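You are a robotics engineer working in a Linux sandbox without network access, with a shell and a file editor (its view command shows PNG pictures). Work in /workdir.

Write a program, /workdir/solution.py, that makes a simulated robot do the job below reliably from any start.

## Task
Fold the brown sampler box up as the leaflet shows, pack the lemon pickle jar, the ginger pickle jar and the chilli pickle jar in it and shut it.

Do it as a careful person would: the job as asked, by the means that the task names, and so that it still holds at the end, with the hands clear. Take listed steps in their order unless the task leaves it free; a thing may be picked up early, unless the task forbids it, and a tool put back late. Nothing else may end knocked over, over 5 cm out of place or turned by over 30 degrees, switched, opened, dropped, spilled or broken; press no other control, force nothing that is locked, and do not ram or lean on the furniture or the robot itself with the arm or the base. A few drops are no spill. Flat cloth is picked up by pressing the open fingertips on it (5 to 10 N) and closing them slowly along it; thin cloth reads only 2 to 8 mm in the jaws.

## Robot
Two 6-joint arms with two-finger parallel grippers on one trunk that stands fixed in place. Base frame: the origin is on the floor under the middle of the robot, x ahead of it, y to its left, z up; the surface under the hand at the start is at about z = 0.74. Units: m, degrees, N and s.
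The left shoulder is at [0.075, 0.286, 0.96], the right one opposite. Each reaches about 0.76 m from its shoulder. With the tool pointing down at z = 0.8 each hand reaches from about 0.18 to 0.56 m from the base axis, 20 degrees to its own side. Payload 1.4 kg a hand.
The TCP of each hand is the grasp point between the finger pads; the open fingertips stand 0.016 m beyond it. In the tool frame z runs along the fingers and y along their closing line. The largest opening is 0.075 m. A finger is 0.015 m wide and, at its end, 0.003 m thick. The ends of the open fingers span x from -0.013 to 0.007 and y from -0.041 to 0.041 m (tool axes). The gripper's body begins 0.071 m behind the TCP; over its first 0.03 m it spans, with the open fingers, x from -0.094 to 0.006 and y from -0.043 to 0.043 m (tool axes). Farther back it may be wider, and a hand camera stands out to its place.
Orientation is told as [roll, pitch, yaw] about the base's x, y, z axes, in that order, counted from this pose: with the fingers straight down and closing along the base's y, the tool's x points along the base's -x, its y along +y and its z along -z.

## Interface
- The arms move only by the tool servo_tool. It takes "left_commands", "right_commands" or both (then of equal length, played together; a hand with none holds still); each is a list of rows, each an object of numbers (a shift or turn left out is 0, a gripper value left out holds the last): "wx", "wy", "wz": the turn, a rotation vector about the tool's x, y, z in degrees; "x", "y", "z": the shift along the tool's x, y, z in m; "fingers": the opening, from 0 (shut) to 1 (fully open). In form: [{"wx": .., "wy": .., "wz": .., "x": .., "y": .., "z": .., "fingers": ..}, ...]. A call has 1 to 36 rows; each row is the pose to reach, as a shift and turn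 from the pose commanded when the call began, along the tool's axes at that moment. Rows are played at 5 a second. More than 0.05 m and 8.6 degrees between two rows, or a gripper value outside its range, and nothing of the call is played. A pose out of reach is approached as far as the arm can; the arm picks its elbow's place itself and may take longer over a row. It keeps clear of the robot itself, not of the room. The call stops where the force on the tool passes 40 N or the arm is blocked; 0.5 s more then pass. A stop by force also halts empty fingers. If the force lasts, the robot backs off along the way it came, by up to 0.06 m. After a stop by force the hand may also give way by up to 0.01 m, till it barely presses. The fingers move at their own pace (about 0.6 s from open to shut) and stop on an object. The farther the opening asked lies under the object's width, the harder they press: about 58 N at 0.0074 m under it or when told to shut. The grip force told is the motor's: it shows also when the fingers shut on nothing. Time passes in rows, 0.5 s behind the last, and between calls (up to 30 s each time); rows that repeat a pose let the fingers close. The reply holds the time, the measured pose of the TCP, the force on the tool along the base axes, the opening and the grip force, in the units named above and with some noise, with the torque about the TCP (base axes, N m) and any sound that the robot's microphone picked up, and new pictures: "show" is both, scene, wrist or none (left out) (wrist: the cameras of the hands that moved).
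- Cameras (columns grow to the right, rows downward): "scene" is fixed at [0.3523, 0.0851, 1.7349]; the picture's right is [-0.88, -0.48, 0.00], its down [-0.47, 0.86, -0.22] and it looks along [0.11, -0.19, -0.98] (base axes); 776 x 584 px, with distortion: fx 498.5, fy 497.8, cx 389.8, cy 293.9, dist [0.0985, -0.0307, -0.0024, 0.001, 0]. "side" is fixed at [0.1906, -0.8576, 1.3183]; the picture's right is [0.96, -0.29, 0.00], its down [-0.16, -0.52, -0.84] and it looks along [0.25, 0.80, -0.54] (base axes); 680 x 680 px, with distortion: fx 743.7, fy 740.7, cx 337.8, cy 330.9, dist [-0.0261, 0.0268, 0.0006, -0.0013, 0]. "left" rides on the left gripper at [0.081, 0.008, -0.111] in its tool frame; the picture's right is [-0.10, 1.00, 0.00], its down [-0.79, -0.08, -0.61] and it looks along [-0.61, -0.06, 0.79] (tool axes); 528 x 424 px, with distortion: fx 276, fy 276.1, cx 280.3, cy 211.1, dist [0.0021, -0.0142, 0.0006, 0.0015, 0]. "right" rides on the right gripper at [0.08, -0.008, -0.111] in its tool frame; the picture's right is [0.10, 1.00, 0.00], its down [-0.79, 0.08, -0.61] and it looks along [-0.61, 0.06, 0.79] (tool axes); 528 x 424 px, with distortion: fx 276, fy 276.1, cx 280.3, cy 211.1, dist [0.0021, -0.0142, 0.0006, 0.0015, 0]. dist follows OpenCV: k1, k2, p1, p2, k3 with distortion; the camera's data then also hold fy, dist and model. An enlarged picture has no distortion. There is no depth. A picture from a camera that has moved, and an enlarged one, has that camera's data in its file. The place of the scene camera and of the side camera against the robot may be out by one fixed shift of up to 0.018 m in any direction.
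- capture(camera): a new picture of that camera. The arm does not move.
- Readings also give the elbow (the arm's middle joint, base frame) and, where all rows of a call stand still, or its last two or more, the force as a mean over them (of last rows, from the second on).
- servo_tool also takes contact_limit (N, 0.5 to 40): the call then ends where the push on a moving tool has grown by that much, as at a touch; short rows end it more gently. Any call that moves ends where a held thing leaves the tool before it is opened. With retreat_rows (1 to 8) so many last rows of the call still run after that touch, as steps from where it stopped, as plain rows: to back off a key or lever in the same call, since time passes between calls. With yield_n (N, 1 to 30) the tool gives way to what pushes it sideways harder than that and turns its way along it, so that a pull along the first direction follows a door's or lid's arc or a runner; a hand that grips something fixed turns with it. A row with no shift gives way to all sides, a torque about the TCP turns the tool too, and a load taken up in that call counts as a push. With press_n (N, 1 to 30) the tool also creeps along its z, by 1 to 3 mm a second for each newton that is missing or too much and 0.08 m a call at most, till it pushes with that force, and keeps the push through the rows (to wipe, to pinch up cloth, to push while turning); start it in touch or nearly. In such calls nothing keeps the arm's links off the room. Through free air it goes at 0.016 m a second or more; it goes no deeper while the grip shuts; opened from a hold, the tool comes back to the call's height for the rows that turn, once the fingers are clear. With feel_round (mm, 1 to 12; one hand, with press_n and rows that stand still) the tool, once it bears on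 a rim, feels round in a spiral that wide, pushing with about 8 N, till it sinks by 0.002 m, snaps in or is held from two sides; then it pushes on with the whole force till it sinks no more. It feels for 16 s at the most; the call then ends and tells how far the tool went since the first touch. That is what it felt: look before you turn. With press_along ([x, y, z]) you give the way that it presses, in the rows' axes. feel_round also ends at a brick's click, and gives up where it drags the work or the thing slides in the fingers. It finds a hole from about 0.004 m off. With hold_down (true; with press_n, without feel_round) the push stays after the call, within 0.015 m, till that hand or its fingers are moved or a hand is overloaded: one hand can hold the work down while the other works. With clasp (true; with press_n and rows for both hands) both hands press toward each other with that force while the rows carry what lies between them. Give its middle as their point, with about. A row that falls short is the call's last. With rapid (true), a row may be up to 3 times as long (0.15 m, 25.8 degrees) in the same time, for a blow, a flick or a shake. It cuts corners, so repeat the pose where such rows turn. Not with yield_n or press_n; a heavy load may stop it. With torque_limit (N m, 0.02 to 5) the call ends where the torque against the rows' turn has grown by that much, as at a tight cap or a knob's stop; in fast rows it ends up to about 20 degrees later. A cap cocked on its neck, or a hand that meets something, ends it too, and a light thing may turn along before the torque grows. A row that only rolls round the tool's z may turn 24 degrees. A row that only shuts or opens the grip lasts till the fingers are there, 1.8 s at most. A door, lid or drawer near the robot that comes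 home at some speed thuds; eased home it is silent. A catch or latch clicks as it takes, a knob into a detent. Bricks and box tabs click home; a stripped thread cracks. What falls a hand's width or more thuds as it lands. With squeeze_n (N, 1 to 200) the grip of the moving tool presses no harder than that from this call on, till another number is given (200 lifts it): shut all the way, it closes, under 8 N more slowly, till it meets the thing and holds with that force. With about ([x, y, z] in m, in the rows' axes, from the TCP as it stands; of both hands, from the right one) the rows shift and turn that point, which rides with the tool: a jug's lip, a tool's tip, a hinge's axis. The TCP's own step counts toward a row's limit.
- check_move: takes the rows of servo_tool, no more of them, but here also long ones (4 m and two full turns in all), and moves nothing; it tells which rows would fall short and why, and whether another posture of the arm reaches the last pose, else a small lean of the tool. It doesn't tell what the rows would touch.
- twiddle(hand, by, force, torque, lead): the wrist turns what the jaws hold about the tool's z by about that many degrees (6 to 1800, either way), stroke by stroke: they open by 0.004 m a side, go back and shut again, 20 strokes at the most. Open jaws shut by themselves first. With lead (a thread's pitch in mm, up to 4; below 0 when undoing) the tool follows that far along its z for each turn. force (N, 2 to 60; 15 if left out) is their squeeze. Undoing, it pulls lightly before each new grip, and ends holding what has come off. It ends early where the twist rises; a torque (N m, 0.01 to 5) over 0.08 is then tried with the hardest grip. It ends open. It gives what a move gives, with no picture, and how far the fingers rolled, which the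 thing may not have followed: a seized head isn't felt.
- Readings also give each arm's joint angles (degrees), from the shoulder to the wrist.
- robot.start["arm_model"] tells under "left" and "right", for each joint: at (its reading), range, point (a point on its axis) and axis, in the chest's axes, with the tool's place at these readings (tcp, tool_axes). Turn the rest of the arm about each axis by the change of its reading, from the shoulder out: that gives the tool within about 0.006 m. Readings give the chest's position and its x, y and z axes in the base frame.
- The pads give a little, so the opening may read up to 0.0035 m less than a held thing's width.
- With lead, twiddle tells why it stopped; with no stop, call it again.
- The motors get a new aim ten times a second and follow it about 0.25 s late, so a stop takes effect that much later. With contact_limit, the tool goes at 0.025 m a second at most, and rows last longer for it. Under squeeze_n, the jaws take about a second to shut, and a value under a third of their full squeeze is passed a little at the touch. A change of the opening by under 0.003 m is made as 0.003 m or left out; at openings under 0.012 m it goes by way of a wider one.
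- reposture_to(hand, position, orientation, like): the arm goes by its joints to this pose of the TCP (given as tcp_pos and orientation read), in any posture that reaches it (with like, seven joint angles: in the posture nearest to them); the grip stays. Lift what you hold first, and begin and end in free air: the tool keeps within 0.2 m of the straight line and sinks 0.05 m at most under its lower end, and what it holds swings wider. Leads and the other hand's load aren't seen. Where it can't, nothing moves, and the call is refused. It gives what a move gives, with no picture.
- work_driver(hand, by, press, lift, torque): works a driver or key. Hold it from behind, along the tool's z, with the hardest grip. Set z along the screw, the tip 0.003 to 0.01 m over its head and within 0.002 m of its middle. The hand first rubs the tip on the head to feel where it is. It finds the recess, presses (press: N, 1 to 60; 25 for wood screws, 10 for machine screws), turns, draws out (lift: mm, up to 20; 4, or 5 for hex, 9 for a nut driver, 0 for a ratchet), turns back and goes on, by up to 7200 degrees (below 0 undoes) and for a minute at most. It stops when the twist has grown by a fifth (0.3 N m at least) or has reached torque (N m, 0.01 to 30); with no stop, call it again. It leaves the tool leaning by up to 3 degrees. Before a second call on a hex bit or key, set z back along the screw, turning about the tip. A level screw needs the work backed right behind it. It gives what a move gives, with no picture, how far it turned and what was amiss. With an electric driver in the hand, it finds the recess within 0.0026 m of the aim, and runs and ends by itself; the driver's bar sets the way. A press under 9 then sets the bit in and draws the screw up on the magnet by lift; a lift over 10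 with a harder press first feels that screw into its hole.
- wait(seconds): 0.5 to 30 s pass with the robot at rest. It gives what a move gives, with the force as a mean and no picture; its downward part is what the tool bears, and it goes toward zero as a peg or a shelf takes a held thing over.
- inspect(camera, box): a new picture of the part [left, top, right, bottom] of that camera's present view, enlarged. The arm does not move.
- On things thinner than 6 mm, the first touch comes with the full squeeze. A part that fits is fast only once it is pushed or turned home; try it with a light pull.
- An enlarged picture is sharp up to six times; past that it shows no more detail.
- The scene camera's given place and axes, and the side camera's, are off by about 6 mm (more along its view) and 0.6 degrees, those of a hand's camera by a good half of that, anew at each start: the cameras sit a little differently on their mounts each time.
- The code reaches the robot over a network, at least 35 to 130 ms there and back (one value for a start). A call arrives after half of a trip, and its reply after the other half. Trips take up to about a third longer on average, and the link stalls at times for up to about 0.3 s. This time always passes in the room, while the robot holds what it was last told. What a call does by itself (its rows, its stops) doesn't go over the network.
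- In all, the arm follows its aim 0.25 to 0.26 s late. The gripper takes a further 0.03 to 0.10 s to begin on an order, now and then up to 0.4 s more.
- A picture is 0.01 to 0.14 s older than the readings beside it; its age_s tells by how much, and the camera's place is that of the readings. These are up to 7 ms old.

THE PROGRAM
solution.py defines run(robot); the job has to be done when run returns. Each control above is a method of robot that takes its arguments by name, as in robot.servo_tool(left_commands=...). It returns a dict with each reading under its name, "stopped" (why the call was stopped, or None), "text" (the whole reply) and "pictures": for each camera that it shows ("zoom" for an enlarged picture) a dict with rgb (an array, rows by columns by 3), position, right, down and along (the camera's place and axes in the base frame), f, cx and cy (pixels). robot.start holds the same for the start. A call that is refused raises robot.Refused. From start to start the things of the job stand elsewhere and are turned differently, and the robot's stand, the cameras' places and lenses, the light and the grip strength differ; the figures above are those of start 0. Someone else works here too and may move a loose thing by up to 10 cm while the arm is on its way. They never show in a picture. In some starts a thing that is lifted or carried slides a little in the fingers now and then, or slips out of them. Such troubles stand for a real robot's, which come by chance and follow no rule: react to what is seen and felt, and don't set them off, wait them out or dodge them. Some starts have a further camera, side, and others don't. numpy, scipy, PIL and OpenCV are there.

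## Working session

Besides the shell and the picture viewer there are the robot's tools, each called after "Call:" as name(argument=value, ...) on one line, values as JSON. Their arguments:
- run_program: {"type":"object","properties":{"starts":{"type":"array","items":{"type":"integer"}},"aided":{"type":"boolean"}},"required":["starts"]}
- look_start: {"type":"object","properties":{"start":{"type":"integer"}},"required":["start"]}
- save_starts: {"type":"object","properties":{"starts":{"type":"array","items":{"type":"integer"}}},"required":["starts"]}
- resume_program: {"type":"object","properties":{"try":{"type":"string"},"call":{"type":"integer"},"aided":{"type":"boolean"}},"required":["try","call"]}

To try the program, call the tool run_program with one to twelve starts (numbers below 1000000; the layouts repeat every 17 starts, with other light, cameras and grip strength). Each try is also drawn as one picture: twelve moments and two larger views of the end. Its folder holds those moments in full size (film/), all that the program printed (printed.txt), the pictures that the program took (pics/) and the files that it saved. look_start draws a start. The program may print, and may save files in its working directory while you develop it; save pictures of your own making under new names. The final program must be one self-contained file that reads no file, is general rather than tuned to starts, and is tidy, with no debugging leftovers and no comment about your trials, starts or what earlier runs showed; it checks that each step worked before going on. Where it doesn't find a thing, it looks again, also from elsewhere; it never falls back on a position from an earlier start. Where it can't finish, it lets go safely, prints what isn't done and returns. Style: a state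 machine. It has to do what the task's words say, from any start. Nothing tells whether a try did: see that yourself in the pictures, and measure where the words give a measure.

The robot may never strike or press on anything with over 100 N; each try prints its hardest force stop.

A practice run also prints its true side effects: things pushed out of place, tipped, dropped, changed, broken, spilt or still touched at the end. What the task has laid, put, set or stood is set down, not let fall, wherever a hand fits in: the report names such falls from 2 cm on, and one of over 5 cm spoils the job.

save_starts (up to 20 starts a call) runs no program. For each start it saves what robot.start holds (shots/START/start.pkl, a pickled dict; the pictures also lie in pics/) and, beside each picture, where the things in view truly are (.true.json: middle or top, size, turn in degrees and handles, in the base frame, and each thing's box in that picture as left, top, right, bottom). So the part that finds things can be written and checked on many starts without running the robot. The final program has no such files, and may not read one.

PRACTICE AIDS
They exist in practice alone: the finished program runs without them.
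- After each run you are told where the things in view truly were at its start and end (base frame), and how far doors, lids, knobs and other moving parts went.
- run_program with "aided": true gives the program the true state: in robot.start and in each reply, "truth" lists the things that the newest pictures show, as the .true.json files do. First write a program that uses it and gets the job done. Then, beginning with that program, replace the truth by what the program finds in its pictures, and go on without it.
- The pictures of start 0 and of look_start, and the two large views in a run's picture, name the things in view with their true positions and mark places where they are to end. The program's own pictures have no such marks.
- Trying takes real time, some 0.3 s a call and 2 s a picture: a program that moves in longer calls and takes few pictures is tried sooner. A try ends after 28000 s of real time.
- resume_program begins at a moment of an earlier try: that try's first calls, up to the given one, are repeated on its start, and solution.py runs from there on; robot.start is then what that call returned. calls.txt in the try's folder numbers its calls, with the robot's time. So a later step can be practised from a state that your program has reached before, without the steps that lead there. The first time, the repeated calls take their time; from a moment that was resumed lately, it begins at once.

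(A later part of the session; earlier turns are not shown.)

View /workdir/v/a.png

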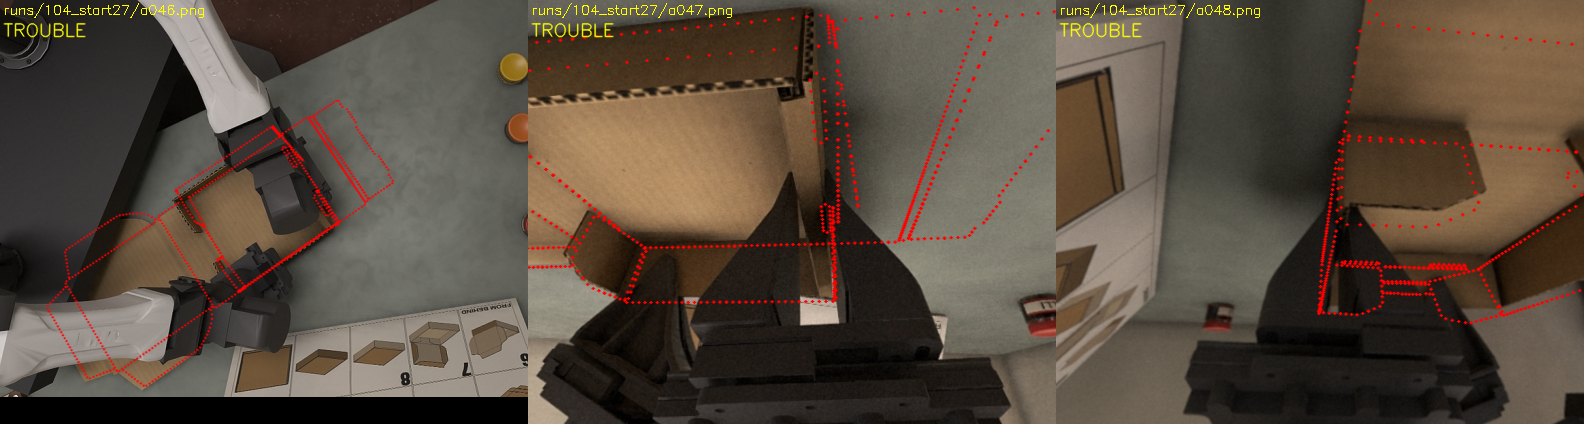

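```bash
cd /workdir && wc -l src/*.py && cat mk.sh
```

```text
   135 src/dev.py
    29 src/dry.py
   180 src/m0_geo.py
   121 src/m1_box.py
   257 src/m2_see.py
   428 src/m3_rig.py
   349 src/m4_hands.py
   577 src/m5_job.py
    76 src/m6_run.py
  2152 total
#!/bin/bash
# mk.sh [dev settings] ; "final" builds without the harness
cd /workdir; python3 - "$1" <<'P'
import sys,glob
parts=[open(f).read().strip('\n') for f in sorted(glob.glob('src/m[0-9]*.py'))]
s='\n\n\n'.join(parts[:-1])+'\n\n'+parts[-1]+'\n'
if sys.argv[1]!='final': s+=open('src/dev.py').read()+sys.argv[1]+'\n'
open('solution.py','w').write(s); compile(s,'solution.py','exec')
P
```

```bash
cd /workdir && cat src/m0_geo.py src/m1_box.py
```

```text
"""Folds the sampler box in the leaflet's order, packs the three jars and shuts the lid.

Lengths are metres in the base frame and millimetres in the box frame (u towards the front
wall, v towards the near side wall, z up from the table). Angles are degrees unless noted.
"""
import collections
import contextlib
import itertools
import math
import re

import cv2
import numpy as np
from scipy.spatial import cKDTree
from scipy.spatial.transform import Rotation

HANDS = ('left', 'right')
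UP = np.array([0.0, 0.0, 1.0])
ALONG = np.array([0.0, 1.0, 0.0])
DOWN = np.diag([-1.0, 1.0, -1.0])
TABLE = 0.74
TIP = 0.016
RAD = math.pi / 180


# ---------------------------------------------------------------- geometry

def unit(v):
    v = np.asarray(v, float)
    return v / np.linalg.norm(v, axis=-1, keepdims=True)


def cs(angle):
    return math.cos(angle * RAD), math.sin(angle * RAD)


def turn(vector):
    """Rotation matrix of a rotation vector in radians."""
    return cv2.Rodrigues(np.array(vector, float))[0]


def rot(axis, angle):
    return turn(unit(axis) * angle * RAD)


def rotvec(R):
    return Rotation.from_matrix(R).as_rotvec()


def frame(z, x):
    """Tool axes with the fingers along z and the camera towards x."""
    z = unit(z)
    x = unit(np.asarray(x, float) - z * (z @ x))
    return np.stack([x, np.cross(z, x), z], 1)


def facing(azimuth, pitch=0):
    """Tool pointing down, camera behind it, fingers pitched forward towards the azimuth."""
    return rot(UP, azimuth) @ rot([0, 1, 0], -pitch) @ DOWN


def steps(a, b, d=8):
    return list(np.linspace(a, b, int(math.ceil(abs(b - a) / d)) + 1))[1:]


def skew(v):
    return np.array([[0, -v[2], v[1]], [v[2], 0, -v[0]], [-v[1], v[0], 0]])


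def bearing(v):
    return math.degrees(math.atan2(v[1], v[0]))


# A pose of the point midway between the fingertips, with the opening in mm and the force
# that the hand is to exert at a point (at the fingertips unless given).
Aim = collections.namedtuple('Aim', 'tip R opening force at', defaults=(None,) * 5)


class Frame:
    """Axes at a point of the room, in which places are told in millimetres."""

    def __init__(self, origin, axes):
        self.origin, self.axes = np.asarray(origin, float), np.asarray(axes, float)

    def point(self, p):
        return self.origin + np.asarray(p, float) @ self.axes.T / 1000

    def local(self, X):
        return (X - self.origin) @ self.axes * 1000

    def aim(self, tip, fingers, camera, opening=None, force=None, at=None):
        return Aim(self.point(tip), frame(self.axes @ fingers, self.axes @ camera), opening,
                   None if force is None else self.axes @ force, None if at is None else self.point(at))

    def crease(self, point, outward, camera):
        return Crease(self.point(point), self.axes @ np.array([outward, camera, UP], float).T)


def way(angle):
    """Direction of a panel that is folded up by this angle, in the axes of its crease."""
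    c, s = cs(angle)
    return np.array([c, 0, s])


class Crease(Frame):
    """Axes at a crease: outward, along it towards the hand's camera, and towards the inside face."""

    def jaws(self, tip, angle, opening, pitch=0, force=None, at=None):
        """The jaws parallel to a panel at this angle, pitched over towards the camera."""
        c, s = cs(pitch)
        return self.aim(tip, -way(angle) * c - ALONG * s, ALONG, opening, force, at)

    def astride(self, angle, opening, radius, pitch=0, force=None):
        return self.jaws(way(angle) * radius, angle, opening, pitch, force)

    def finger(self, tip, angle, gap, opening=None, pitch=0, force=None):
        """The same, told by the tip of the finger on the inside (gap > 0) or on the outside (gap < 0)."""
        opening = abs(gap) if opening is None else opening
        return self.jaws(tip + way(angle - 90) * gap / 2, angle, opening, pitch, force, tip)


def lying(x, y, heading):
    """The frame of the box when it lies at this place."""
    return Frame([x, y, TABLE], rot(UP, heading))


class Chain:
    """Forward and inverse kinematics of one arm, from the robot's own arm model."""
    JOINTS = [0, 1, 3, 4, 5, 6]

    def __init__(self, model, chest):
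        self.zero = np.array(model['at'])[self.JOINTS] * RAD
        self.limits = np.array(model['range'])[self.JOINTS] * RAD
        self.points = np.array(model['point'])[self.JOINTS] + chest
        self.axes = unit(np.array(model['axis'])[self.JOINTS])
        self.skews = np.array([skew(axis) for axis in self.axes])
        u, _, v = np.linalg.svd(np.array(model['tool_axes']).T)
        self.tool = u @ v
        self.tip = np.array(model['tcp']) + chest + self.tool[:, 2] * TIP

    def forward(self, q):
        """Fingertips, tool axes and each joint's point and axis; q may be a stack of postures."""
        d = (q - self.zero)[..., None, None]
        turns = np.eye(3) + np.sin(d) * self.skews + (1 - np.cos(d)) * (self.skews @ self.skews)
        R, t, points, axes = np.eye(3) + 0 * d[..., 0, :, :], 0, [], []
        for i in range(6):
            points.append(R @ self.points[i] + t)
            axes.append(R @ self.axes[i])
            R = R @ turns[..., i, :, :]
            t = points[-1] - R @ self.points[i]
        return R @ self.tip + t, R @ self.tool, np.stack(points, -2), np.stack(axes, -2)

    def jacobian(self, q):
        tip, R, points, axes = self.forward(q)
        return tip, R, np.vstack([np.cross(axes, tip - points).T, axes.T])

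    def inverse(self, tip, R, q=None):
        """Joint angles for a pose and their least distance to a limit (negative: not reachable)."""
        if q is None:
            azimuth = bearing(tip - R[:, 2] * 0.17 - self.points[0]) * RAD * np.sign(self.axes[0][2])
            for roll in (0, -1.3, 1.3):
                found = self.inverse(tip, R, [azimuth, 0.6, 1.7, 0.5, 1.57, roll])
                if found[1] > -20:
                    break
            return found
        q = np.array(q, float)
        for _ in range(25):
            reached, axes, J = self.jacobian(q)
            error = np.r_[tip - reached, 0.2 * rotvec(R @ axes.T)]
            if np.linalg.norm(error) < 1e-4:
                break
            J[3:] *= 0.2
            dq = np.linalg.solve(J.T @ J + 1e-4 * np.eye(6), J.T @ error)
            q += dq * min(1, 0.4 / np.abs(dq).max())
            q[2] = max(q[2], 0.01)
        q = (q + math.pi) % (2 * math.pi) - math.pi
        return q, self.margin(q) if np.linalg.norm(error) < 1e-3 else -99

    def margin(self, q):
        return np.minimum(q - self.limits[:, 0], self.limits[:, 1] - q).min() / RAD

# ---------------------------------------------------------------- the carton

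def mirrored(half):
    return half + [(u, -v) for u, v in reversed(half)]


def blank():
    """Panels of the flat blank: name -> (parent, point on the crease, way outward, outline)."""
    panels = {
        'base': (None, (0, 0), (1, 0), mirrored([(86.5, 81.5), (-86.5, 81.5)])),
        'front': ('base', (86.5, 0), (1, 0), mirrored([(135.6, 81.5), (86.5, 81.5)])),
        'top': ('front', (135.6, 0), (1, 0), mirrored([(142.5, 79), (135.6, 79)])),
        'inner': ('top', (142.5, 0), (1, 0), mirrored([(189, 28), (192.6, 30), (192.6, 60), (189, 62), (189, 78), (142.5, 78)])),
        'back': ('base', (-86.5, 0), (-1, 0), mirrored([(-86.5, 81.5), (-135.4, 81.5)])),
        'lid': ('back', (-135.4, 0), (-1, 0), mirrored([(-135.4, 77), (-298.4, 77)])),
        'flap': ('lid', (-298.4, 0), (-1, 0), mirrored([(-298.4, 71), (-338, 61)])),
    }
    for s, side in SIDES.items():
        def out(points):
            return [(u, s * v) for u, v in points]
        panels[side + ' wall'] = ('base', (0, s * 81.5), (0, s), out([(83.2, 81.5), (83.2, 131), (-83.2, 131), (-83.2, 81.5)]))
        panels[side + ' front ear'] = (side + ' wall', (83.2, 0), (1, 0), out([(83.2, 84), (141, 84), (141, 120), (119, 130), (83.2, 130)]))
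        panels[side + ' back ear'] = (side + ' wall', (-83.2, 0), (-1, 0), out([(-83.2, 84), (-140, 84), (-140, 120), (-119, 130), (-83.2, 130)]))
        panels[side + ' wing'] = ('lid', (0, s * 77), (0, s), out([(-140.4, 77), (-144.4, 89), (-153.4, 99), (-166.4, 108), (-184.4, 117), (-276, 117), (-291, 77)]))
    return panels


SIDES = {1: 'near', -1: 'far'}
PANELS = blank()
NAMES = list(PANELS)
SLOTS = [[(75, s * 26.5), (80.7, s * 26.5), (80.7, s * 63.3), (75, s * 63.3)] for s in SIDES]
HALF = 1.5


def unfold(angles):
    """Rotation and shift of each panel, from the flat blank's mid plane to the box frame."""
    Rs, ts = [np.eye(3)], [np.array([0, 0, HALF])]
    for name, angle in zip(NAMES[1:], angles):
        parent, point, (ou, ov), _ = PANELS[name]
        i, point, Q = NAMES.index(parent), np.array([*point, 0.0]), turn([ov * angle, -ou * angle, 0])
        ts.append(ts[i] + Rs[i] @ (point - Q @ point))
        Rs.append(Rs[i] @ Q)
    return np.array(Rs), np.array(ts)


class Outline:
    """Points along all cuts and creases of the blank, and a map that names the panel at a flat point."""
    ORIGIN = np.array([350, 140])

    def __init__(self, spacing=5.0):
        self.map = np.full((560, 1120), -1, np.int16)
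        for i, name in enumerate(NAMES):
            cv2.fillPoly(self.map, [self.cell(PANELS[name][3])], i)
        cv2.fillPoly(self.map, [self.cell(slot) for slot in SLOTS], -1)
        rows = []
        for i, corners in [(i, PANELS[name][3]) for i, name in enumerate(NAMES)] + [(0, slot) for slot in SLOTS]:
            corners = np.array(corners, float)
            for a, b in zip(corners, np.roll(corners, -1, 0)):
                n = int(np.linalg.norm(b - a) / spacing)
                out = unit([b[1] - a[1], a[0] - b[0]]) if n else None
                for k in range(n):
                    p = a + (b - a) * (k + 0.5) / n
                    out = out if self.panel_at(p - out * 1.5) == i else -out
                    j = self.panel_at(p + out)
                    joined = j >= 0 and PANELS[name][0] == NAMES[j]
                    if joined or j < 0 or PANELS[NAMES[j]][0] != name:
                        rows.append([i, j if joined else -1, *p, 0, *out, 0])
        rows = np.array(rows)
        self.panel, self.parent = rows[:, 0].astype(int), rows[:, 1].astype(int)
        self.point, self.out = rows[:, 2:5], rows[:, 5:8]
        grid = np.stack(np.meshgrid(np.arange(-340, 200, 7.0), np.arange(-133, 134, 7.0), 0), -1).reshape(-1, 3)
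        self.cloud = np.vstack([grid[self.panel_at(grid) >= 0], self.point])
        self.cloud_panel = np.r_[self.panel_at(grid)[self.panel_at(grid) >= 0], self.panel]

    def cell(self, p):
        return np.round((np.clip(np.array(p)[..., :2], (-349, -139), (209, 139)) + self.ORIGIN) * 2).astype(np.int32)

    def panel_at(self, p):
        ij = self.cell(p)
        return self.map[ij[..., 1], ij[..., 0]]

    def surface(self, angles):
        """Points all over the card, in the box frame."""
        Rs, ts = unfold(angles)
        return np.einsum('nij,nj->ni', Rs[self.cloud_panel], self.cloud) + ts[self.cloud_panel]

    def depths(self, Rs, ts, eye, targets):
        """Where the rays from the eye to the targets meet each panel (1: at the target; inf: not at all)."""
        found = []
        for i, (R, t) in enumerate(zip(Rs, ts)):
            e, d = (eye - t) @ R, (targets - eye) @ R
            k = -e[2] / np.where(np.abs(d[:, 2]) < 1e-9, 1e-9, d[:, 2])
            found.append(np.where((k > 0) & (self.panel_at(e + d * k[:, None]) == i), k, np.inf))
        return np.array(found)

    def visible(self, angles, eye):
        """The edges seen from the eye: panel, flat point, way along, way out, and whether card lies behind."""
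        Rs, ts = unfold(angles)
        R, n = Rs[self.panel], np.arange(len(self.panel))
        X = np.einsum('nij,nj->ni', R, self.point) + ts[self.panel]
        out, normal, ray = np.einsum('nij,nj->ni', R, self.out), R[:, :, 2], unit(eye - X)
        along = np.cross(normal, out)
        across = unit(np.cross(along, ray))
        across *= np.sign((across * out).sum(1) + 1e-9)[:, None]
        seen_from, crease = (normal * ray).sum(1), self.parent >= 0
        other = Rs[self.parent][:, :, 2]
        contour = crease & (seen_from * (other * ray).sum(1) < 0)
        X += np.where(contour[:, None], across, normal * np.sign(seen_from)[:, None]) * HALF
        ok = ~crease | contour | ((normal * other).sum(1) < 0.8)
        reach = np.linalg.norm(eye - X, axis=1)
        for shift in (-2.5, 2.5):
            k = self.depths(Rs, ts, eye, X + across * shift)
            k[self.panel, n] = np.inf
            k[self.parent[crease], n[crease]] = np.inf
            ok &= (1 - k.min(0)) * reach < 3
        k = self.depths(Rs, ts, eye, X + across * 5)
        backed = np.isfinite(k).any(0) | (crease & ~contour)
        flat = np.einsum('nji,nj->ni', R, X - ts[self.panel])
        return self.panel[ok], flat[ok], along[ok], across[ok], backed[ok]
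```

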